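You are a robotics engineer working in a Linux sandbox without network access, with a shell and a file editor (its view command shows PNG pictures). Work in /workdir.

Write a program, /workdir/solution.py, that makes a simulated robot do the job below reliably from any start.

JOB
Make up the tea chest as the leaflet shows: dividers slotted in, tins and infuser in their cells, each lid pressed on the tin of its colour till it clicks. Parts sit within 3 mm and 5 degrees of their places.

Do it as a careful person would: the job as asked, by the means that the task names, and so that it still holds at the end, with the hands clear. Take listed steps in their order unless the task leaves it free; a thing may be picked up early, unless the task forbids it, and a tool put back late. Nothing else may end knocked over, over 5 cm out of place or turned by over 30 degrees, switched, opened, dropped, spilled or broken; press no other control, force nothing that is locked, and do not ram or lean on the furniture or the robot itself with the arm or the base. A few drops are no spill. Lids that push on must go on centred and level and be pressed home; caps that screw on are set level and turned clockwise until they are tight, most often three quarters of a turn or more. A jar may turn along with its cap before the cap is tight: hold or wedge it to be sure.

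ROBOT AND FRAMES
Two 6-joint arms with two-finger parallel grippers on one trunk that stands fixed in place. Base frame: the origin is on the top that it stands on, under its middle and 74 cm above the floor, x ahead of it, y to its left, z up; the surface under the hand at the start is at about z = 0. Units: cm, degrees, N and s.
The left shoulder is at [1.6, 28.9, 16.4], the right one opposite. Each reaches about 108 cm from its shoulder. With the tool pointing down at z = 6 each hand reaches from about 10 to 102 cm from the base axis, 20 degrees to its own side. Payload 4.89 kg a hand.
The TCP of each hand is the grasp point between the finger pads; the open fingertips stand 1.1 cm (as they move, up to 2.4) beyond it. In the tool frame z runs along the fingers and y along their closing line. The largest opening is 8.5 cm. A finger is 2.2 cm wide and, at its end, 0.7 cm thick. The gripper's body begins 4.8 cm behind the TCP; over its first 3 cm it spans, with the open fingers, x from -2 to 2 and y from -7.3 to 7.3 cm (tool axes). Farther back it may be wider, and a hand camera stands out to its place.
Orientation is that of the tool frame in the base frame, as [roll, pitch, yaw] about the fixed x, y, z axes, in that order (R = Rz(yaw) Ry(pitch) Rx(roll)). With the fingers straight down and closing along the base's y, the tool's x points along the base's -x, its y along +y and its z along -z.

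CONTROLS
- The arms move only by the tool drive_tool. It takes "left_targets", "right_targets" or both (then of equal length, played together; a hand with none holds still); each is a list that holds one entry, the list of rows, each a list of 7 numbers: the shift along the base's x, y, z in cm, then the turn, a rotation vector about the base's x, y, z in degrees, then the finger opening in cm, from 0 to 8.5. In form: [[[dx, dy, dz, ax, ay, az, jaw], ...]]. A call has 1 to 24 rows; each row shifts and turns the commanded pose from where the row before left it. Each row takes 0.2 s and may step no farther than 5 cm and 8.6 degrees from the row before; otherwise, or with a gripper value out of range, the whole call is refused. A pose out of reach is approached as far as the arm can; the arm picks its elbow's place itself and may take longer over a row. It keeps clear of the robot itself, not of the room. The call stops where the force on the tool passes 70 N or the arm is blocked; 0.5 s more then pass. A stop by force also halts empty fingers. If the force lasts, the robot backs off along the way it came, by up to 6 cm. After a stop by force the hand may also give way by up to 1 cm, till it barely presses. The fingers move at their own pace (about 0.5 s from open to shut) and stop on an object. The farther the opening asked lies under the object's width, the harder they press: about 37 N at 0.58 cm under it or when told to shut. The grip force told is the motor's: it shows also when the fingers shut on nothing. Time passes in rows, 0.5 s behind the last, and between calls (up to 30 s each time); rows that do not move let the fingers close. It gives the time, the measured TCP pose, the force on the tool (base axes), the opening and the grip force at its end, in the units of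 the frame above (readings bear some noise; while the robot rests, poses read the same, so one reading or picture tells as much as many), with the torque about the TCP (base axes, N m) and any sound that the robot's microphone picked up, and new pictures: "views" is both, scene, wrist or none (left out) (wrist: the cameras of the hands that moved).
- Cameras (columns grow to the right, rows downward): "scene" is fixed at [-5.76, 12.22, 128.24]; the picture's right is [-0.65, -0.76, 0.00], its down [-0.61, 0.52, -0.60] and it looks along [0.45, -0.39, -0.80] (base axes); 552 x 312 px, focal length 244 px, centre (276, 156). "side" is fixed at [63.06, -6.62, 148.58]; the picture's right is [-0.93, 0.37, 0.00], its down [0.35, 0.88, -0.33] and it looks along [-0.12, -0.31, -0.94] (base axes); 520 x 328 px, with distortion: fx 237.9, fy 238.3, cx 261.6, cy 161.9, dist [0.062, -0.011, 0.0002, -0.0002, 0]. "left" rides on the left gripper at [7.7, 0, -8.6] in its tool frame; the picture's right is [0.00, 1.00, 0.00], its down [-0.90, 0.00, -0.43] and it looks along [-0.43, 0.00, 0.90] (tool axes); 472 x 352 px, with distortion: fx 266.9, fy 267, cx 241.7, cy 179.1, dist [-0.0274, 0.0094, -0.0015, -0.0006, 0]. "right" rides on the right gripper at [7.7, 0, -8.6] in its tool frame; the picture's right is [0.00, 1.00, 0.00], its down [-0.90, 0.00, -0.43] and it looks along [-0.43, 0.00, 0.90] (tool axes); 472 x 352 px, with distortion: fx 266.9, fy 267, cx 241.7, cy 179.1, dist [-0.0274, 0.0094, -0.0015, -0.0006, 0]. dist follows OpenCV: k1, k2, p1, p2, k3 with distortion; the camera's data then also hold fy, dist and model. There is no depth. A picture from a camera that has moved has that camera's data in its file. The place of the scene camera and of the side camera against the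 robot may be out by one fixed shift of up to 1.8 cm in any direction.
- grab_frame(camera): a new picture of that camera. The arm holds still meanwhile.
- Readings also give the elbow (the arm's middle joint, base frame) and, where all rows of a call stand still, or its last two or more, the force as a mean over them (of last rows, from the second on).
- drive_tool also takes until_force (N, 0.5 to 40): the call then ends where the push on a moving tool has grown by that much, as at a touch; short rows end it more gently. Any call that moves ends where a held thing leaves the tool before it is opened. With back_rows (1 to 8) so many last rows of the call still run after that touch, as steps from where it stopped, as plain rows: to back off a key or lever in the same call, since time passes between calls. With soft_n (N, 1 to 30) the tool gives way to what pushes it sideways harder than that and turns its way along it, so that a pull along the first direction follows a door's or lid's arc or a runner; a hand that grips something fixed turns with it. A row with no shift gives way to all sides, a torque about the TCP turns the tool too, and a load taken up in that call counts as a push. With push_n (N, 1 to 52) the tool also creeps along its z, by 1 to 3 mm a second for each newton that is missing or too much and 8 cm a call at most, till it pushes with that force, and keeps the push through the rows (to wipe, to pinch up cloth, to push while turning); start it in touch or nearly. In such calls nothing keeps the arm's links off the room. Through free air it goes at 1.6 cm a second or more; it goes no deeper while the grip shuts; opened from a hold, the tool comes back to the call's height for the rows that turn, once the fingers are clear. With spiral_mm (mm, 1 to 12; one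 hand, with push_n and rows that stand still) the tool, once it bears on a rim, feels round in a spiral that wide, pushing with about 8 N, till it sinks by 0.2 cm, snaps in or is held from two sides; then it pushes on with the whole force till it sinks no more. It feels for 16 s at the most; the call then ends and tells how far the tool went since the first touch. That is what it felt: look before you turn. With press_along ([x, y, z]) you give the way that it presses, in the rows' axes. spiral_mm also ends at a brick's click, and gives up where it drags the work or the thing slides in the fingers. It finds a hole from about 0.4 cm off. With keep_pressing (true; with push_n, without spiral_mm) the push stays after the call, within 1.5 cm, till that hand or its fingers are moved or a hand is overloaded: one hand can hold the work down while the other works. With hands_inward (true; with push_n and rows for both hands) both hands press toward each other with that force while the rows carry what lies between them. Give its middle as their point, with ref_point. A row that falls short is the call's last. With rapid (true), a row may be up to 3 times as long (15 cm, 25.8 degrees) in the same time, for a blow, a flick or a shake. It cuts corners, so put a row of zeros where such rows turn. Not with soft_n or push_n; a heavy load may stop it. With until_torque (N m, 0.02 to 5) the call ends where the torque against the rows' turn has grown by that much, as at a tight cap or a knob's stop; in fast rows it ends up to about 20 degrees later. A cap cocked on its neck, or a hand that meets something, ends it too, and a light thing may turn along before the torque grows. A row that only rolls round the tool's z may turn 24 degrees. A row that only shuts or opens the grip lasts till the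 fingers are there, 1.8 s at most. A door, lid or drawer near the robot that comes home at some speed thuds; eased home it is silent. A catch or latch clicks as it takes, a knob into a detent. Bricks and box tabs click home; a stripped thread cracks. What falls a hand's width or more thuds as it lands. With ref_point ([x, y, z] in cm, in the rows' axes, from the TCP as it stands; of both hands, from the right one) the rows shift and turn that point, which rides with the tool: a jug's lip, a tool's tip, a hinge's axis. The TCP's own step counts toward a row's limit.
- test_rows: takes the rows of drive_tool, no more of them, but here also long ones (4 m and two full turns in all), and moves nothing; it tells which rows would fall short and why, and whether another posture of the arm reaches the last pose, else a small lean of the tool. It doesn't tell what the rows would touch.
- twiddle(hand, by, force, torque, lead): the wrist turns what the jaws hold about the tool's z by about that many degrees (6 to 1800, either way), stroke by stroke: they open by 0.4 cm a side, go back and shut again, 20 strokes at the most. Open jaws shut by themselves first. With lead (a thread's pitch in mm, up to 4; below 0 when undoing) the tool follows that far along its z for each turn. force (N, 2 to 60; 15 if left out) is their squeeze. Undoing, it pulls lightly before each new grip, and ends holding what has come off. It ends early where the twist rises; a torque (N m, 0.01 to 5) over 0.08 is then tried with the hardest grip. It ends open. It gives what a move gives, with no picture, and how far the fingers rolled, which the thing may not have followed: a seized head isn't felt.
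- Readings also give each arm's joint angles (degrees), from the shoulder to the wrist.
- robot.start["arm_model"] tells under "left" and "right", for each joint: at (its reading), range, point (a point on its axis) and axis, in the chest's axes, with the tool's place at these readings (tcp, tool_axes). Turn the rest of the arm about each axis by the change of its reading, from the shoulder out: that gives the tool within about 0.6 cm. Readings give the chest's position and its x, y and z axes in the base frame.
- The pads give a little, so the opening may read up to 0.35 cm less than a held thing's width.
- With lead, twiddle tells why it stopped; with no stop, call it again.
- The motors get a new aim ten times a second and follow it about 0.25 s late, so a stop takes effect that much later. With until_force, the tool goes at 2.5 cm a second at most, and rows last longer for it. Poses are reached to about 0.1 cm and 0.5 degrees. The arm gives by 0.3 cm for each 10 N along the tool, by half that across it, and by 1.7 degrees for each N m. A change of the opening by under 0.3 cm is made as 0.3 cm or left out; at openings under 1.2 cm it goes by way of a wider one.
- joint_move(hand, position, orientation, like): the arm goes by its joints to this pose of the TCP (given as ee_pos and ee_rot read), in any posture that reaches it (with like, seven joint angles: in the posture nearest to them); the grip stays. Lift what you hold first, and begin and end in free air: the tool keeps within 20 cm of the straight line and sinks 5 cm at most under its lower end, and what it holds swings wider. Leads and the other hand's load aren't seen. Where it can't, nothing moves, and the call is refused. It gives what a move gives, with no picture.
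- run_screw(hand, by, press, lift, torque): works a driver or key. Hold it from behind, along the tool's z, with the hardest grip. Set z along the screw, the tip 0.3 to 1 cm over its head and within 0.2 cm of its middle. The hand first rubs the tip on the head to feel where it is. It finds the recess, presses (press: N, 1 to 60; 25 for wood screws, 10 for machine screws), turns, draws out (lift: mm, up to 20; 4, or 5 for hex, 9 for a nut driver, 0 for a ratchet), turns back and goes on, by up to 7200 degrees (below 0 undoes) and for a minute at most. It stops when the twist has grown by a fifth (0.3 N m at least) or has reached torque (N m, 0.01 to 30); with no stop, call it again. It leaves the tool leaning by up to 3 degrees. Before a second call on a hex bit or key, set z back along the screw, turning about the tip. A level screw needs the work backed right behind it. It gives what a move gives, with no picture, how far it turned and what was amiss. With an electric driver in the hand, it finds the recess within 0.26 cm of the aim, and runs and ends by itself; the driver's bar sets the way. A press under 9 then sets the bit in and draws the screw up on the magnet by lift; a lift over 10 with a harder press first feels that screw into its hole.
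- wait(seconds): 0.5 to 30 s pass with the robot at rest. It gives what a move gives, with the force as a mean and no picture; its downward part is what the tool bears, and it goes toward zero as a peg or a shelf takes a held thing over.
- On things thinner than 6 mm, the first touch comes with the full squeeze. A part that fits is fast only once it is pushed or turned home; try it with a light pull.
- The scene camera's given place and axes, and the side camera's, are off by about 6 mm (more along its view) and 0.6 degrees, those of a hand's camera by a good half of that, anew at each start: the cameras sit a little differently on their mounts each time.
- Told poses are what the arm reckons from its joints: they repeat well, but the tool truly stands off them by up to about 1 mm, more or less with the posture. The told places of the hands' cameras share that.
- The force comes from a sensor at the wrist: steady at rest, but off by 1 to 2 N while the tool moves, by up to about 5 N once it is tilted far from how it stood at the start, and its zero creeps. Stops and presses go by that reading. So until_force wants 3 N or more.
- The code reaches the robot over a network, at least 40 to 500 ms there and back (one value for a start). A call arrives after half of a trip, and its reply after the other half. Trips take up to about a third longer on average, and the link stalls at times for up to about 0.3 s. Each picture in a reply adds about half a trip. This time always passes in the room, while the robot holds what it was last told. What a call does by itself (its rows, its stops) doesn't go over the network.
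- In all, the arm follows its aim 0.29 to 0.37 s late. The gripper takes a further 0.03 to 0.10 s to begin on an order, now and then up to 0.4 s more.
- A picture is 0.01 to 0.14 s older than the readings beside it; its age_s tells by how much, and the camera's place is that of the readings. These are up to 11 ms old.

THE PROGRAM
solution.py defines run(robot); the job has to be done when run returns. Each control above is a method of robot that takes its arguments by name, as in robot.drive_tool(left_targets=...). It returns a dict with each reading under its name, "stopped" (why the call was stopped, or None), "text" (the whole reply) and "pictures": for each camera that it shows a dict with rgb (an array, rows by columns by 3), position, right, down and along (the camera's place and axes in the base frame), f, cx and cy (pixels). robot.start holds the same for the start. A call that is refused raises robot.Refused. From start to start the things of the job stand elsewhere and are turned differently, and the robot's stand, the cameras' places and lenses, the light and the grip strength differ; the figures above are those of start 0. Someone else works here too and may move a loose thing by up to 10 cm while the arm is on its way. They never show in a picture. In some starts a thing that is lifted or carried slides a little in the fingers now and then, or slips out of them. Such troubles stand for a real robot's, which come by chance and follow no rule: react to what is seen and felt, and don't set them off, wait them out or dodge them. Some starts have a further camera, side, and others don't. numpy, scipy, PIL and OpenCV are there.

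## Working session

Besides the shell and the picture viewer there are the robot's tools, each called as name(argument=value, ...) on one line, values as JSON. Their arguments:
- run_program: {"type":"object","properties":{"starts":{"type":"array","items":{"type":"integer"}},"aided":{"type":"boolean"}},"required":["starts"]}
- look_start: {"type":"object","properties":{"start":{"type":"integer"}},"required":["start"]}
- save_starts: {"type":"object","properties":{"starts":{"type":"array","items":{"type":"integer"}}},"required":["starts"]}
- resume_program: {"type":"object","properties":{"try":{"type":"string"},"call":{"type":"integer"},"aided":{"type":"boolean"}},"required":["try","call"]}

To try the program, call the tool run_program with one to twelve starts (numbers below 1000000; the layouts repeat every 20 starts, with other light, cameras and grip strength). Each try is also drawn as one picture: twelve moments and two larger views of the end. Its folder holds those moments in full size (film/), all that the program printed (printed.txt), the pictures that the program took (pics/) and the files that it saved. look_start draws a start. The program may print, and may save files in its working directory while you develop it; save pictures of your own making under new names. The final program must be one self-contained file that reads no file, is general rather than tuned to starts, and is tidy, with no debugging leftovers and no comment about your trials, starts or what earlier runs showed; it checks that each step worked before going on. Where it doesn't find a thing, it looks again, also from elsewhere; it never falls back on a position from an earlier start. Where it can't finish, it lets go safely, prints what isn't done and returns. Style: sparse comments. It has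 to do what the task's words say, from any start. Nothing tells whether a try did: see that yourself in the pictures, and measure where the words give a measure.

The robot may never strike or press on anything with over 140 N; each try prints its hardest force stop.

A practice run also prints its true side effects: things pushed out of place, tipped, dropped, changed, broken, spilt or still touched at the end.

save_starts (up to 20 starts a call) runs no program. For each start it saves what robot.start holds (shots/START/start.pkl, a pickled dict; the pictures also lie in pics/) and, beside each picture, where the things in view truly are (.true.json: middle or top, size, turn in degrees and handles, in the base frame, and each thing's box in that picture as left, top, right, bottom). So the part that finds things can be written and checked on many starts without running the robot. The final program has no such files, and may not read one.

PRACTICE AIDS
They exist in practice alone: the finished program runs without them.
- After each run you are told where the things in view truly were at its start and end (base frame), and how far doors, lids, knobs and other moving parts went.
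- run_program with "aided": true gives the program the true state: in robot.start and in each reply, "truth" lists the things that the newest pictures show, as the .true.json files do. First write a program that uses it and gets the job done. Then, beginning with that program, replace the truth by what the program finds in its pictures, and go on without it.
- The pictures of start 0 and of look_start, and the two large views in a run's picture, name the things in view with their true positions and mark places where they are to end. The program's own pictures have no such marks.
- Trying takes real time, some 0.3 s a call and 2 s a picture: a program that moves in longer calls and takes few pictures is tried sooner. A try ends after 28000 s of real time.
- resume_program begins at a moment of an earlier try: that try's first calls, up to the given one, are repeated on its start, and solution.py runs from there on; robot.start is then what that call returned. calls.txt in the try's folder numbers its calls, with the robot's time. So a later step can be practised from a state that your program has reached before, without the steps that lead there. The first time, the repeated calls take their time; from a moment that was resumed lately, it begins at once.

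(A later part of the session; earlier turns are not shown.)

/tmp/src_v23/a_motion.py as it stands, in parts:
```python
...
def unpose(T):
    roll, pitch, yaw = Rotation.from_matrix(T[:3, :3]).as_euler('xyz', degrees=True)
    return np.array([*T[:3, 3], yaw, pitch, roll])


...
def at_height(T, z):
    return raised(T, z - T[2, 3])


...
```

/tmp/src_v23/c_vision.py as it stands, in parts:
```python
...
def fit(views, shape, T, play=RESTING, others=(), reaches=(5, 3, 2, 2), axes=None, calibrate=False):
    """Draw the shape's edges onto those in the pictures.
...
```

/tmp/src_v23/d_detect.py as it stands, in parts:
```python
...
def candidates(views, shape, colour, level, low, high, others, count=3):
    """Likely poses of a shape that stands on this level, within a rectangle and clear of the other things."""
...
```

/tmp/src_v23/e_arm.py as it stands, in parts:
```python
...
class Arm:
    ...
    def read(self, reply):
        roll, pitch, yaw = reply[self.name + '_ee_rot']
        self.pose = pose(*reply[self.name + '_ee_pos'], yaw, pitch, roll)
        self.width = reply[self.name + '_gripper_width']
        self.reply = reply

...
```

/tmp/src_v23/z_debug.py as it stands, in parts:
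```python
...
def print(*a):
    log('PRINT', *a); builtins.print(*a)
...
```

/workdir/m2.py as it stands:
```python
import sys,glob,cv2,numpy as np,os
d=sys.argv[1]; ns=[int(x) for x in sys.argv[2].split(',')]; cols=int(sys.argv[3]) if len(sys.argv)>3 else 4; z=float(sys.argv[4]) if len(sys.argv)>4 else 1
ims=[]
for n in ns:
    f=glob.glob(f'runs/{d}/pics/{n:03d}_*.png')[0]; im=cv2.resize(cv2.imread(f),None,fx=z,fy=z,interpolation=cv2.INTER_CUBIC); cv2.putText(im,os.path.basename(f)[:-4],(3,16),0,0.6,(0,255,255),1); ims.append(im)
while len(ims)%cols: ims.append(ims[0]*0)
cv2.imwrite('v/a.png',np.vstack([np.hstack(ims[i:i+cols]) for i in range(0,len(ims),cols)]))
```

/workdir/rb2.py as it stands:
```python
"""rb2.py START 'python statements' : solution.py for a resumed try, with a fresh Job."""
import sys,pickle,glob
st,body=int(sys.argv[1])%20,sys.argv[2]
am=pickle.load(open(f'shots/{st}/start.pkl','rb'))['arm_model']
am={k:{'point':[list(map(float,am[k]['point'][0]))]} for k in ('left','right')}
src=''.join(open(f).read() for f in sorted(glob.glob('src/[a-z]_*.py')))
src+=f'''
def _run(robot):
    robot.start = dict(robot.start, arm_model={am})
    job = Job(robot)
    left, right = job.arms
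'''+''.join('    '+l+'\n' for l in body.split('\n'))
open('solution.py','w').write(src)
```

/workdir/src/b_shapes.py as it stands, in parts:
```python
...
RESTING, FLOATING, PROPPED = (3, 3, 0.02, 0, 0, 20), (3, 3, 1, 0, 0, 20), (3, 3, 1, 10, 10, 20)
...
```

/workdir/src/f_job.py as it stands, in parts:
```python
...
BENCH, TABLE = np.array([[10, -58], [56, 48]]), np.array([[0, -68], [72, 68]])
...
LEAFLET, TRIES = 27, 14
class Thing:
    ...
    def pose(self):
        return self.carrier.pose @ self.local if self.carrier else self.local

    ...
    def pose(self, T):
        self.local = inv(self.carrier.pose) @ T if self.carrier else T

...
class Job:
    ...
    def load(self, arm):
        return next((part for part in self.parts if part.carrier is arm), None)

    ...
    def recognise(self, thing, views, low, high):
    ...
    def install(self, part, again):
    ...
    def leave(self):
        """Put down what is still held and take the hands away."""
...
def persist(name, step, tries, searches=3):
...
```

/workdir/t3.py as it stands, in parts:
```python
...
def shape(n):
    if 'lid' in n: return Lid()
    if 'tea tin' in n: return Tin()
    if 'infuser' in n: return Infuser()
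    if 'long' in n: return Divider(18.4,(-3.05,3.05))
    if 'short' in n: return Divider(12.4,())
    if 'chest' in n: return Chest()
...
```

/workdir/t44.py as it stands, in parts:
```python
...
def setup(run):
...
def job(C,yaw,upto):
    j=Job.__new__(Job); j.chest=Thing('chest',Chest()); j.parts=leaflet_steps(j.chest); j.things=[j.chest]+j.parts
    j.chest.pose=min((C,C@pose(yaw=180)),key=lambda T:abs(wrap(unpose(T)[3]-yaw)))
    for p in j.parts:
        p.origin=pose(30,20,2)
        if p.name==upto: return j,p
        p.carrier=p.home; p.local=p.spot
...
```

```bash
cd /workdir && cmp solution.py /tmp/final_v23.py && echo "solution is v23"; diff -r src /tmp/src_v23; python m2.py 044_start94 371,372,375,378,381,384,399,402 4 2>&1 | tail -2; ls runs/044_start94/pics | awk -F_ '$1+0>=340 && $1+0<=410' | grep png | tr '\n' ' '
```

```text
solution is v23
diff -r src/b_shapes.py /tmp/src_v23/b_shapes.py
197,200c197
<     """The plan of a shape that has fallen on its side; foot: its lowest paint.
< 
<     stances, leanings: its poses in that plan when it lies level and when a board's edge props it up.
<     """
---
>     """The plan of a shape that has fallen on its side; stances: its poses in that plan; foot: its lowest paint."""
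209,210d205
<         tilts = [pose(0, 0, r, 0, *tilt) @ pose(z=-r) for tilt in ((20, 0), (-20, 0), (0, 20), (0, -20))]
<         self.leanings = [tilt @ stance for tilt in tilts for stance in self.stances]
diff -r src/f_job.py /tmp/src_v23/f_job.py
146c146
<         """Shapes and poses that a thing may have, each with its play and a handicap; once handled, it may have fallen."""
---
>         """Shapes and poses that a thing may have, each with a handicap; once handled, it may have fallen."""
150c150
<                 search, handicap = (thing.colour, level, low, high, others if level < RIM else []), 0.04 * rank
---
>                 search = thing.colour, level, low, high, others if level < RIM else []
153c153
<                         yield shape, T @ turn, shape.play, handicap
---
>                         yield shape, T @ turn, 0.04 * rank
155,158c155,156
<                     lying = Lying(shape)
<                     for T in candidates(views, lying, *search):
<                         yield from ((shape, T @ stance, RESTING, handicap + 0.05) for stance in lying.stances)
<                         yield from ((shape, at_height(T, 1) @ stance, PROPPED, 0.14) for stance in lying.leanings)
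---
>                     for T, stance in itertools.product(candidates(views, Lying(shape), *search), Lying(shape).stances):
>                         yield shape, T @ stance, 0.04 * rank + 0.05
162,164c160,162
<         for shape, T, play, handicap in self.guesses(thing, views, low, high):
<             reaches = (4, 2, 2) if upright(T) and play is RESTING else (6, 4, 3, 2, 2)
<             T, share, seen = fit(views, shape, T, play, self.others(thing, near=T), reaches)
---
>         for shape, T, handicap in self.guesses(thing, views, low, high):
>             reaches = (4, 2, 2) if upright(T) and shape.play is RESTING else (6, 4, 3, 2, 2)
>             T, share, seen = fit(views, shape, T, shape.play, self.others(thing, near=T), reaches)
290c288
<                     if T[2, 2] < -0.5 and abs(T[2, 1]) < 0.5:
---
>                     if T[2, 2] < -0.5 and abs(T[2, 1]) < 0.2:
      ~~~~~~~~~~~~~~~~~~~~~~~~~~~~~~~~~~~~~~~~~^^^
IndexError: list index out of range
347_left.png 351_left.png 356_left.png 367_left.png 371_left.png 378_left.png 381_left.png 384_left.png 389_right.png 392_right.png 395_right.png 399_left.png 402_left.png 406_left.png 409_left.png 
```

```bash
cd /workdir && python m2.py 044_start94 347,351,356,367,371,378,399,402 4 2>&1 | tail -2; sed -n 340,378p runs/044_start94/calls.txt | tr '\n' ';'
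```

```text
340 720.0 s test_rows;341 722.4 s drive_tool;342 723.6 s drive_tool;343 723.8 s test_rows;344 726.8 s drive_tool;345 728.0 s drive_tool;346 728.1 s test_rows;347 731.2 s drive_tool;348 732.4 s drive_tool;349 743.7 s drive_tool;350 743.8 s test_rows;351 746.8 s drive_tool;352 748.0 s drive_tool;353 748.2 s test_rows;354 750.8 s drive_tool;355 752.0 s drive_tool;356 764.6 s test_rows;357 766.4 s drive_tool;358 767.6 s drive_tool;359 767.8 s test_rows;360 770.4 s drive_tool;361 771.6 s drive_tool;362 777.8 s drive_tool;363 777.9 s test_rows;364 783.5 s drive_tool;365 786.3 s drive_tool;366 789.1 s drive_tool;367 790.4 s drive_tool;368 796.1 s drive_tool;369 799.9 s drive_tool;370 800.1 s test_rows;371 803.7 s drive_tool;372 804.9 s drive_tool;373 805.1 s test_rows;374 807.7 s drive_tool;375 808.9 s drive_tool;376 810.3 s test_rows;377 815.5 s drive_tool;378 818.1 s drive_tool;
```

View /workdir/v/a.png

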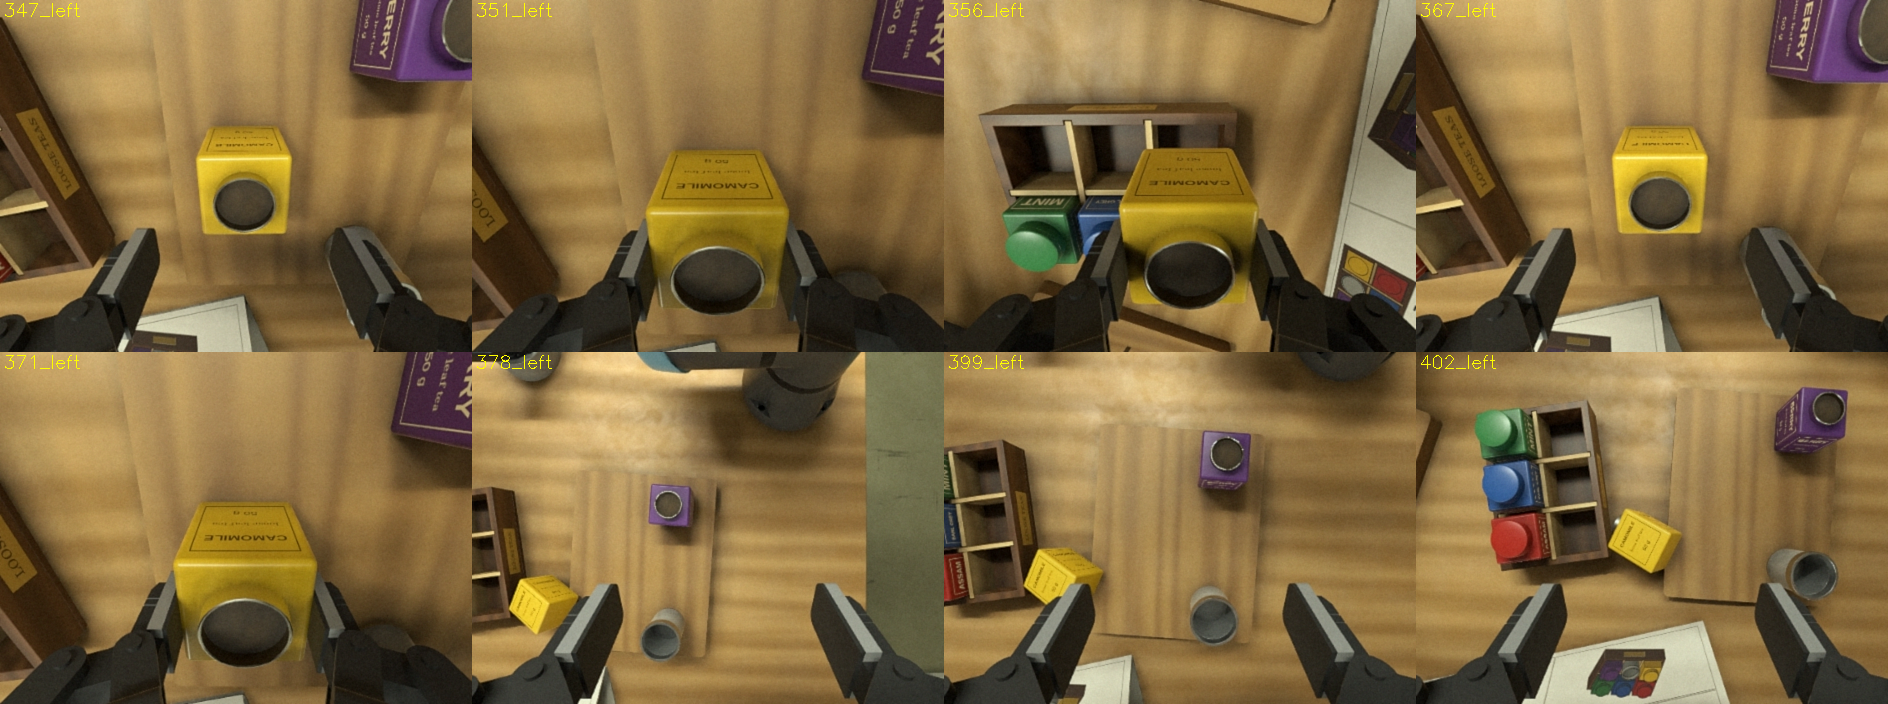

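```bash
cd /workdir && sed -n 312,340p runs/044_start94/calls.txt | tr '\n' ';'; python - <<'E'
p='src/f_job.py'; s=open(p).read()
s=s.replace("yield from ((shape, at_height(T, 1) @ stance, PROPPED, 0.14) for stance in lying.leanings)","yield from ((shape, at_height(T, 1) @ stance, PROPPED, 0.16) for stance in lying.leanings)")
s=s.replace('"""Shapes and poses that a thing may have, each with its play and a handicap; once handled, it may have fallen."""','"""Shapes and poses that a thing may have, with their play and handicap; once handled, it may have fallen."""')
open(p,'w').write(s)
p='src/b_shapes.py'; s=open(p).read()
s=s.replace("self.leanings = [tilt @ stance for tilt in tilts for stance in self.stances]","self.leanings = [tilt @ stance for tilt in tilts for stance in self.stances if shape.period]")
s=s.replace("stances, leanings: its poses in that plan when it lies level and when a board's edge props it up.","stances, leanings: its poses in that plan when it lies level and, unless it is round, when an edge props it up.")
open(p,'w').write(s)
E
cat > t47.py <<'E'
from t44 import *
get,C=setup('044_start94'); cal=pickle.load(open('/tmp/cal_044_start94.pkl','rb'))
j,p=job(C,-172,'yellow tin')
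print(); print(unpose(j.chest.pose))
V=[get(n) for n in (378,381,384,389,392,395)]
out={}
for q in j.parts:
    if not q.carrier and q is not p:
        print(q.name,j.recognise(q,V,*BENCH),unpose(q.pose)); out[q.name]=q.pose.tolist()
sh=p.shape; v=get(367,7.8)
R=[fit([v],sh,T,RESTING,(),(4,2,2)) for T in candidates([v],sh,'yellow',2,(20,0),(50,40),[])]
T=max(R,key=lambda r:r[1])[0]; print(unpose(T)); out['yellow tin']=T.tolist()
body=f'''left.mount, right.mount = np.array({cal['left'].tolist()}), np.array({cal['right'].tolist()})
job.chest.pose = np.array({j.chest.pose.tolist()}); job.front = 48
for a in job.arms: a.jaw = a.width
loose = {out}
for p in job.parts:
    if p.name in loose: p.origin = p.pose = np.array(loose[p.name])
    else: p.carrier, p.local, p.done, p.origin = p.home, p.spot, True, pose(30, 20, 2)
todo = [p for p in job.parts if not p.done]
todo[0].pose = pose(40, 6, 2)
for p in todo[:1]:
    persist(p.name, lambda again: job.install(p, again or p is todo[0]), TRIES)
job.leave()'''
open('body94.txt','w').write(body)
E
python t47.py
```

```text
312 668.8 s drive_tool;313 668.9 s test_rows;314 673.9 s drive_tool;315 676.7 s drive_tool;316 681.4 s drive_tool;317 683.0 s drive_tool;318 685.0 s drive_tool;319 685.3 s test_rows;320 687.1 s drive_tool;321 688.3 s drive_tool;322 690.5 s drive_tool;323 693.5 s drive_tool;324 695.1 s drive_tool;325 696.3 s drive_tool;326 698.0 s drive_tool;327 698.1 s test_rows;328 700.2 s drive_tool;329 701.6 s drive_tool;330 701.7 s test_rows;331 704.9 s drive_tool;332 706.1 s drive_tool;333 706.3 s test_rows;334 709.3 s drive_tool;335 710.5 s drive_tool;336 710.7 s test_rows;337 713.7 s drive_tool;338 715.0 s drive_tool;339 719.8 s drive_tool;340 720.0 s test_rows;
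[  33.491   -8.522   -0.061 -172.371    0.       0.   ]
purple tin True [26.283 23.995  2.006 85.939  0.     0.   ]
yellow lid True [ 20.939 -39.731   1.994   0.      0.      0.   ]
purple lid True [ 27.906 -38.231   1.995   0.      0.      0.   ]
infuser True [44.28  22.653  2.013  0.     0.     0.   ]
[34.54  13.288  2.007 85.949  0.     0.   ]
```

```bash
cd /workdir && python rb2.py 94 "$(cat body94.txt)" && tail -18 solution.py | cut -c1-160 && python -m py_compile solution.py
```

```text
    part.pass_to(None); part.pose = pose(x, y, 0.8, yaw)

def _run(robot):
    robot.start = dict(robot.start, arm_model={'left': {'point': [[6.0, 42.0, 0.0]]}, 'right': {'point': [[6.0, -42.0, 0.0]]}})
    job = Job(robot)
    left, right = job.arms
    left.mount, right.mount = np.array([[-0.0038487398160921556, -0.9012055382329066, -0.43337485513140356, 7.774266913184795], [0.9999920636321054, -0.00302236
    job.chest.pose = np.array([[-0.9911494434683116, 0.13275082188994813, 0.0, 33.49101877330108], [-0.13275082188994813, -0.9911494434683116, 0.0, -8.522275840
    for a in job.arms: a.jaw = a.width
    loose = {'purple tin': [[0.07082299148863667, -0.9974888991244968, 0.0, 26.283062867838613], [0.9974888991244969, 0.07082299148863667, 0.0, 23.9954481784489
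    for p in job.parts:
        if p.name in loose: p.origin = p.pose = np.array(loose[p.name])
        else: p.carrier, p.local, p.done, p.origin = p.home, p.spot, True, pose(30, 20, 2)
    todo = [p for p in job.parts if not p.done]
    todo[0].pose = pose(40, 6, 2)
    for p in todo[:1]:
        persist(p.name, lambda again: job.install(p, again or p is todo[0]), TRIES)
    job.leave()
```

resume_program(try="044_start94", call=329)

```text
start 94: the program ran to its end; ended at 1993 s after 501 calls; force stops 0; side effects: tin lid blue is still touched; picture: runs/045_start94/film.png
truly, at the start (base frame, cm): wooden tea chest middle [33.6, -8.4, 2.4], turned -172.0 degrees; long divider middle [43.2, -43.6, 2.8], turned -110.0 degrees; short divider middle [32.8, -39.8, 2.8], turned -110.0 degrees; short divider middle [38.0, -41.7, 2.8], turned -110.0 degrees; red tea tin middle [25.5, 14.0, 5.8], turned -94.0 degrees; blue tea tin middle [35.2, 23.3, 5.8], turned -94.0 degrees; green tea tin middle [43.4, 12.7, 5.8], turned -94.0 degrees; yellow tea tin middle [34.5, 13.3, 5.8], turned -94.0 degrees; purple tea tin middle [26.2, 24.0, 5.8], turned -94.0 degrees; tea infuser middle [44.2, 22.6, 5.5], turned -94.0 degrees; red tin lid middle [25.4, -45.1, 2.8], turned -110.0 degrees; blue tin lid middle [23.6, -32.4, 2.8], turned -110.0 degrees; green tin lid middle [30.5, -31.0, 2.8], turned -110.0 degrees; yellow tin lid middle [21.0, -39.6, 2.8], turned -110.0 degrees; purple tin lid middle [27.9, -38.1, 2.8], turned -110.0 degrees; tea chest leaflet middle [65.7, -6.5, 13.3], turned -78.0 degrees
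truly, at the end (base frame, cm): wooden tea chest middle [33.6, -8.4, 2.4], turned -172.0 degrees; long divider middle [33.6, -8.3, 2.8], turned 8.0 degrees; short divider middle [36.6, -7.9, 2.8], turned 97.0 degrees; short divider middle [30.6, -8.7, 2.8], turned 97.0 degrees; red tea tin middle [40.0, -10.5, 4.6], turned -172.0 degrees; blue tea tin middle [34.0, -11.5, 4.6], turned -82.0 degrees; green tea tin middle [28.0, -12.2, 4.6], turned -82.0 degrees; yellow tea tin middle [40.1, 3.8, 3.7], turned 86.0 degrees; purple tea tin middle [26.2, 24.0, 5.8], turned -94.0 degrees; tea infuser middle [44.2, 22.7, 5.5], turned -94.0 degrees; red tin lid middle [40.0, -10.5, 8.2], turned -73.0 degrees; blue tin lid middle [34.0, -11.5, 8.2], turned -108.0 degrees; green tin lid middle [28.0, -12.2, 8.2], turned -72.0 degrees; yellow tin lid middle [21.0, -39.6, 2.8], turned -110.0 degrees; purple tin lid middle [27.9, -38.1, 2.8], turned -110.0 degrees; tea tin board middle [34.8, 18.3, 1.0], turned -94.0 degrees
yellow tin: the fingers met something
yellow tin: the fingers met something
yellow tin: the fingers met something
yellow tin: the fingers met something
yellow tin: the fingers met something
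yellow tin: the fingers met something
yellow tin: the fingers met something
yellow tin: the fingers met something
yellow tin: the fingers met something
yellow tin: the fingers met something
yellow tin: the fingers met something
yellow tin: the fingers met something
yellow tin: the fingers met something
yellow tin: the fingers met something
le "solution.py", line 1219, in persist
    raise Trouble(f'{name}: given up')
<run_path>.Trouble: yellow tin: given up
```

```bash
cd /workdir; cp /tmp/final_v23.py solution.py; grep -v "^    fit" runs/045_start94/log.txt | cut -c1-260 | sed -n 1,110p
```

```text
RECOVER yellow tin
  #1 test left every row is in reach
  #2 t705 l 12 [-1.74 17.2  15.33]  -> [32.95 29.99 32.96 -0.   25.    0.1 ] w 8.49 g 0.1 F [0.0, 0.3, -0.2] M [0.02, -0.01, 0.02]  
  #3 t706 l 2 [0. 0. 0.] {'views': 'wrist'} -> [32.94 29.98 32.95 -0.   25.1   0.1 ] w 8.49 g 0.0 F [0.0, 0.1, -0.1] M [0.05, -0.02, 0.01]  
  view 0
  #4 test left every row is in reach
  #5 t709 l 11 [  4.99 -17.99  -0.02]  -> [37.88 12.01 32.93 -0.   25.1   0.1 ] w 8.49 g 0.0 F [0.0, 0.6, 0.6] M [-0.02, -0.06, 0.04]  
  #6 t711 l 2 [0. 0. 0.] {'views': 'wrist'} -> [37.89 12.02 32.94 -0.   25.1   0.1 ] w 8.49 g 0.1 F [-0.1, 0.5, 0.5] M [-0.03, -0.06, 0.04]  
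  view 1
  #7 test left every row is in reach
  #8 t714 l 11 [ -4.96 -18.01   0.  ]  -> [32.99 -6.06 32.94 -0.   25.1   0.1 ] w 8.49 g 0.0 F [-0.1, 1.1, 0.3] M [-0.09, -0.04, 0.08]  
  #9 t715 l 2 [0. 0. 0.] {'views': 'wrist'} -> [32.99 -6.04 32.95 -0.   25.1   0.1 ] w 8.49 g 0.0 F [0.0, 1.3, -0.1] M [-0.11, -0.01, 0.09]  
  view 2
  #10 t720 l 20 [ 7.02 46.04 -6.94]  -> [39.94 40.04 25.96  0.1   0.3   0.2 ] w 8.49 g 0.1 F [0.1, -0.9, 0.4] M [0.14, 0.0, 0.02]  
  #11 test right every row is in reach
  #12 t722 r 8 [-7.03  2.01  6.88]  -> [ 32.93 -38.    32.96  -0.1   25.    -0.3 ] w 8.52 g 0.0 F [-0.1, -1.5, -2.0] M [0.16, 0.09, -0.07]  
  #13 t724 r 2 [0. 0. 0.] {'views': 'wrist'} -> [ 32.92 -38.    32.96  -0.1   25.    -0.3 ] w 8.52 g 0.2 F [0.0, -1.5, -2.1] M [0.16, 0.13, -0.07]  
  view 3
  #14 test right every row is in reach
  #15 t727 r 11 [ 5.01 18.   -0.02]  -> [ 37.97 -19.99  32.93   0.1   25.     0.1 ] w 8.52 g 0.1 F [-0.2, -1.5, -1.6] M [0.15, 0.06, -0.05]  
  #16 t728 r 2 [0. 0. 0.] {'views': 'wrist'} -> [ 37.96 -20.    32.94   0.1   25.     0.1 ] w 8.52 g 0.0 F [-0.5, -1.5, -1.7] M [0.16, 0.01, -0.06]  
  view 4
  #17 test right every row is in reach
  #18 t731 r 11 [-5.02 17.99  0.  ]  -> [32.92 -2.03 32.95  0.1  25.    0.1 ] w 8.52 g 0.0 F [0.1, -1.7, -1.9] M [0.18, 0.12, -0.08]  
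  #19 t732 r 2 [0. 0. 0.] {'views': 'wrist'} -> [32.92 -2.04 32.96  0.1  25.    0.1 ] w 8.52 g 0.1 F [0.1, -1.5, -1.8] M [0.16, 0.12, -0.07]  
  view 5
RECOGNISE yellow tin   
RECOGNISE purple tin   
RECOGNISE infuser   
RECOGNISE yellow lid   
RECOGNISE purple lid   
FIND yellow tin
  #20 t757 r 18 [  7.07 -37.98  -6.95]  -> [ 39.92 -40.    26.08  -0.     0.2    0.3 ] w 8.52 g 0.2 F [0.7, 0.3, -1.1] M [-0.04, 0.1, 0.0]  
  #21 test left every row is in reach
  #22 t761 l 13 [  4.91 -26.19   0.96]  -> [44.84 13.84 26.94 -0.2  24.8  -0.2 ] w 8.49 g 0.0 F [0.1, 1.2, 0.2] M [-0.11, -0.01, 0.1]  
  #23 t762 l 2 [0. 0. 0.] {'views': 'wrist'} -> [44.84 13.86 26.95 -0.2  24.8  -0.2 ] w 8.49 g 0.0 F [0.4, 1.2, 0.2] M [-0.11, 0.04, 0.09]  
  view 6
  #24 test left every row is in reach
  #25 t765 l 9 [  5.02 -14.    -0.  ]  -> [49.83 -0.1  26.98  0.3  24.9   0.  ] w 8.49 g 0.1 F [0.1, 0.9, 0.3] M [-0.07, -0.02, 0.05]  
  #26 t766 l 2 [0. 0. 0.] {'views': 'wrist'} -> [49.83 -0.09 26.98  0.3  24.8   0.  ] w 8.49 g 0.1 F [0.0, 0.8, 0.0] M [-0.06, 0.0, 0.05]  
  view 7
RECOGNISE yellow tin   
PICK yellow tin
  #27 test left every row is in reach
  #28 t775 l 24 [-10.05   2.62 -10.8 ]  -> [ 39.89   2.58  16.1   54.1  -44.6   11.3 ] w 7.89 g 0.0 F [0.0, 0.6, -0.5] M [-0.04, -0.01, 0.0]  
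  #29 t776 l 2 [-0.13  0.03 -0.14]  -> [ 39.8    2.58  15.96  55.1  -45.7   11.4 ] w 7.89 g 0.1 F [-0.7, 0.5, -0.9] M [0.04, -0.08, -0.06]  
  #30 t779 l 13 [-0.1  -0.03 -6.03] {'until_force': 8} -> [ 39.58   2.67   9.93  55.1  -45.8   11.4 ] w 7.89 g 0.1 F [-0.7, 0.9, -0.4] M [-0.05, -0.07, -0.07]  
  #31 t780 l 2 [0. 0. 0.] {'views': 'wrist'} -> [ 39.61   2.65   9.95  55.1  -45.7   11.4 ] w 7.89 g 0.1 F [-0.7, 1.1, -0.5] M [-0.05, -0.08, -0.07]  
  view 8
  #32 t783 l 5 [ 0.05  0.14 -0.49]  -> [ 39.66   2.76   9.46  55.1  -45.7   11.4 ] w 6.75 g 0.0 F [-0.2, 0.8, -0.7] M [-0.02, -0.03, 0.0]  
  #33 t784 l 10 [ 0.03 -0.06 -5.  ] {'until_force': 6} -> [ 39.69   2.75   9.02  55.1  -45.5   11.3 ] w 6.75 g 0.0 F [-0.6, 1.5, -0.7] M [-0.09, -0.06, -0.09] stopped in row 3 (left hand): the force on the tool changed by as much as was asked; the commanded po
PRINT yellow tin: the fingers met something
RECOVER yellow tin
  #34 t785 l 3 [0. 0. 0.]  -> [ 39.7    2.76   9.03  55.1  -45.6   11.3 ] w 7.35 g 0.1 F [-0.4, 1.1, -0.6] M [-0.07, -0.05, -0.06]  
  #35 t787 l 6 [0. 0. 6.]  -> [ 39.68   2.78  15.08  55.1  -45.6   11.3 ] w 7.35 g 0.0 F [-0.7, 1.3, -1.2] M [-0.03, -0.1, -0.12]  
  #36 test left every row is in reach
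  #37 t793 l 24 [-5.57 22.49 14.93]  -> [34.17 25.14 29.94  9.5  12.5   1.8 ] w 8.52 g 0.0 F [0.1, 0.5, -0.4] M [-0.04, 0.01, 0.05]  
  #38 t795 l 6 [-1.17  4.74  2.94]  -> [33.01 29.93 32.86  0.2  24.7   0.2 ] w 8.52 g 0.1 F [-0.1, 0.1, 0.2] M [0.04, -0.03, 0.01]  
  #39 t796 l 2 [0. 0. 0.] {'views': 'wrist'} -> [33.01 29.92 32.86  0.2  24.7   0.2 ] w 8.52 g 0.1 F [-0.1, -0.2, 0.2] M [0.07, -0.03, -0.01]  
  view 9
  #40 test left every row is in reach
  #41 t800 l 11 [  4.95 -17.95   0.05]  -> [37.93 11.99 32.91  0.2  24.7   0.2 ] w 8.52 g 0.1 F [-0.6, 1.4, 0.5] M [-0.14, -0.11, 0.09]  
  #42 t801 l 2 [0. 0. 0.] {'views': 'wrist'} -> [37.93 12.   32.92  0.2  24.7   0.2 ] w 8.52 g 0.1 F [-0.5, 1.4, 0.6] M [-0.15, -0.09, 0.09]  
  view 10
  #43 test left every row is in reach
  #44 t804 l 11 [ -4.99 -17.99   0.02]  -> [32.98 -5.99 32.87  0.2  24.7   0.2 ] w 8.52 g 0.0 F [-0.1, 1.4, 0.4] M [-0.13, -0.05, 0.1]  
  #45 t805 l 2 [0. 0. 0.] {'views': 'wrist'} -> [32.97 -5.98 32.88  0.2  24.7   0.2 ] w 8.52 g 0.1 F [-0.2, 1.3, -0.1] M [-0.12, -0.05, 0.1]  
  view 11
  #46 t810 l 20 [ 7.03 45.99 -6.89]  -> [39.93 40.06 25.91  0.2   0.    0.1 ] w 8.52 g 0.0 F [0.2, -0.5, 0.7] M [0.06, 0.01, 0.02]  
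  #47 test right every row is in reach
  #48 t813 r 8 [-7.    2.    6.88]  -> [ 32.97 -38.05  33.    -0.    25.1    0.1 ] w 8.52 g 0.1 F [0.6, -0.8, -2.0] M [0.08, 0.2, -0.02]  
  #49 t814 r 2 [0. 0. 0.] {'views': 'wrist'} -> [ 32.96 -38.04  32.99  -0.    25.1    0.1 ] w 8.52 g 0.1 F [0.3, -1.0, -2.1] M [0.1, 0.17, -0.02]  
  view 12
  #50 test right every row is in reach
  #51 t817 r 11 [ 4.98 18.03 -0.04]  -> [ 37.91 -19.97  32.89  -0.    25.1    0.1 ] w 8.52 g 0.0 F [0.0, -1.2, -1.9] M [0.13, 0.1, -0.03]  
  #52 t818 r 2 [0. 0. 0.] {'views': 'wrist'} -> [ 37.9  -19.98  32.89  -0.    25.1    0.1 ] w 8.52 g 0.2 F [-0.1, -1.2, -1.7] M [0.13, 0.08, -0.04]  
  view 13
  #53 test right every row is in reach
  #54 t821 r 11 [-4.98 17.98  0.03]  -> [32.96 -1.99 32.91 -0.   25.1   0.1 ] w 8.52 g 0.0 F [0.6, -1.4, -1.6] M [0.17, 0.16, -0.06]  
  #55 t823 r 2 [0. 0. 0.] {'views': 'wrist'} -> [32.96 -1.99 32.91 -0.   25.1   0.1 ] w 8.52 g 0.2 F [0.5, -1.3, -1.6] M [0.15, 0.14, -0.05]  
  view 14
RECOGNISE yellow tin   
RECOGNISE purple tin   
RECOGNISE infuser   
RECOGNISE yellow lid   
RECOGNISE purple lid   
FIND yellow tin
  #56 t850 r 18 [  7.05 -38.01  -6.92]  -> [ 39.96 -39.97  25.96  -0.     0.     0.2 ] w 8.52 g 0.1 F [0.6, 0.2, -0.8] M [-0.03, 0.08, 0.01]  
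  #57 test left every row is in reach
  #58 t854 l 13 [  4.91 -26.19   1.  ]  -> [44.83 13.82 26.95  0.1  25.    0.3 ] w 8.52 g 0.0 F [-0.4, 0.9, 0.6] M [-0.08, -0.09, 0.07]  
  #59 t855 l 2 [0. 0. 0.] {'views': 'wrist'} -> [44.83 13.83 26.95  0.1  25.    0.3 ] w 8.52 g 0.0 F [-0.2, 0.6, 0.4] M [-0.05, -0.06, 0.06]  
  view 15
  #60 test left every row is in reach
  #61 t858 l 9 [  5.02 -13.98  -0.01]  -> [49.89 -0.18 26.87 -0.1  25.    0.  ] w 8.52 g 0.0 F [-0.7, 0.8, 0.0] M [-0.05, -0.1, 0.05]  
  #62 t859 l 2 [0. 0. 0.] {'views': 'wrist'} -> [49.89 -0.16 26.88 -0.1  25.    0.  ] w 8.52 g 0.1 F [-0.6, 1.0, 0.4] M [-0.08, -0.09, 0.08]  
  view 16
RECOGNISE yellow tin   
PICK yellow tin
  #63 test left every row is in reach
  #64 t867 l 24 [-10.1    2.66 -10.69]  -> [ 39.69   2.61  16.35  55.   -45.    10.4 ] w 7.83 g 0.1 F [-0.4, 1.0, -0.2] M [-0.08, -0.03, -0.06]  
  #65 t868 l 2 [-0.13  0.04 -0.14]  -> [ 39.57   2.59  16.15  55.5  -46.2   10.6 ] w 7.83 g 0.1 F [-0.4, 0.8, -0.5] M [-0.04, -0.05, -0.05]  
  #66 t872 l 13 [ 0.05 -0.05 -6.14] {'until_force': 8} -> [ 39.59   2.62  10.01  55.5  -46.2   10.7 ] w 7.83 g 0.2 F [-0.6, 0.9, -0.4] M [-0.04, -0.05, -0.06]  
  #67 t873 l 2 [0. 0. 0.] {'views': 'wrist'} -> [ 39.59   2.61  10.02  55.5  -46.2   10.6 ] w 7.83 g 0.1 F [-0.8, 1.0, -0.7] M [-0.03, -0.08, -0.08]  
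  view 17
  #68 t875 l 5 [ 0.08  0.16 -0.5 ]  -> [ 39.59   2.79   9.57  56.   -46.2   10.7 ] w 6.72 g 0.0 F [-0.7, 0.9, -0.2] M [-0.07, -0.05, -0.07]  
  #69 t876 l 11 [ 0.1  -0.08 -5.06] {'until_force': 6} -> [ 39.69   2.73   9.08  56.   -45.9   10.6 ] w 6.72 g 0.0 F [-1.0, 0.9, -0.9] M [0.02, -0.12, -0.13] stopped in row 3 (left hand): the force on the tool changed by as much as was asked; the commanded pos
PRINT yellow tin: the fingers met something
RECOVER yellow tin
  #70 t878 l 3 [0. 0. 0.]  -> [ 39.6    2.72   9.11  56.   -46.    10.6 ] w 7.32 g 0.0 F [-0.5, 0.8, -1.4] M [0.04, -0.1, -0.06]  
  #71 t880 l 6 [0. 0. 6.]  -> [ 39.6    2.77  15.05  56.   -46.1   10.6 ] w 7.32 g 0.0 F [-0.2, 0.9, -0.8] M [-0.01, -0.02, -0.05]  
```

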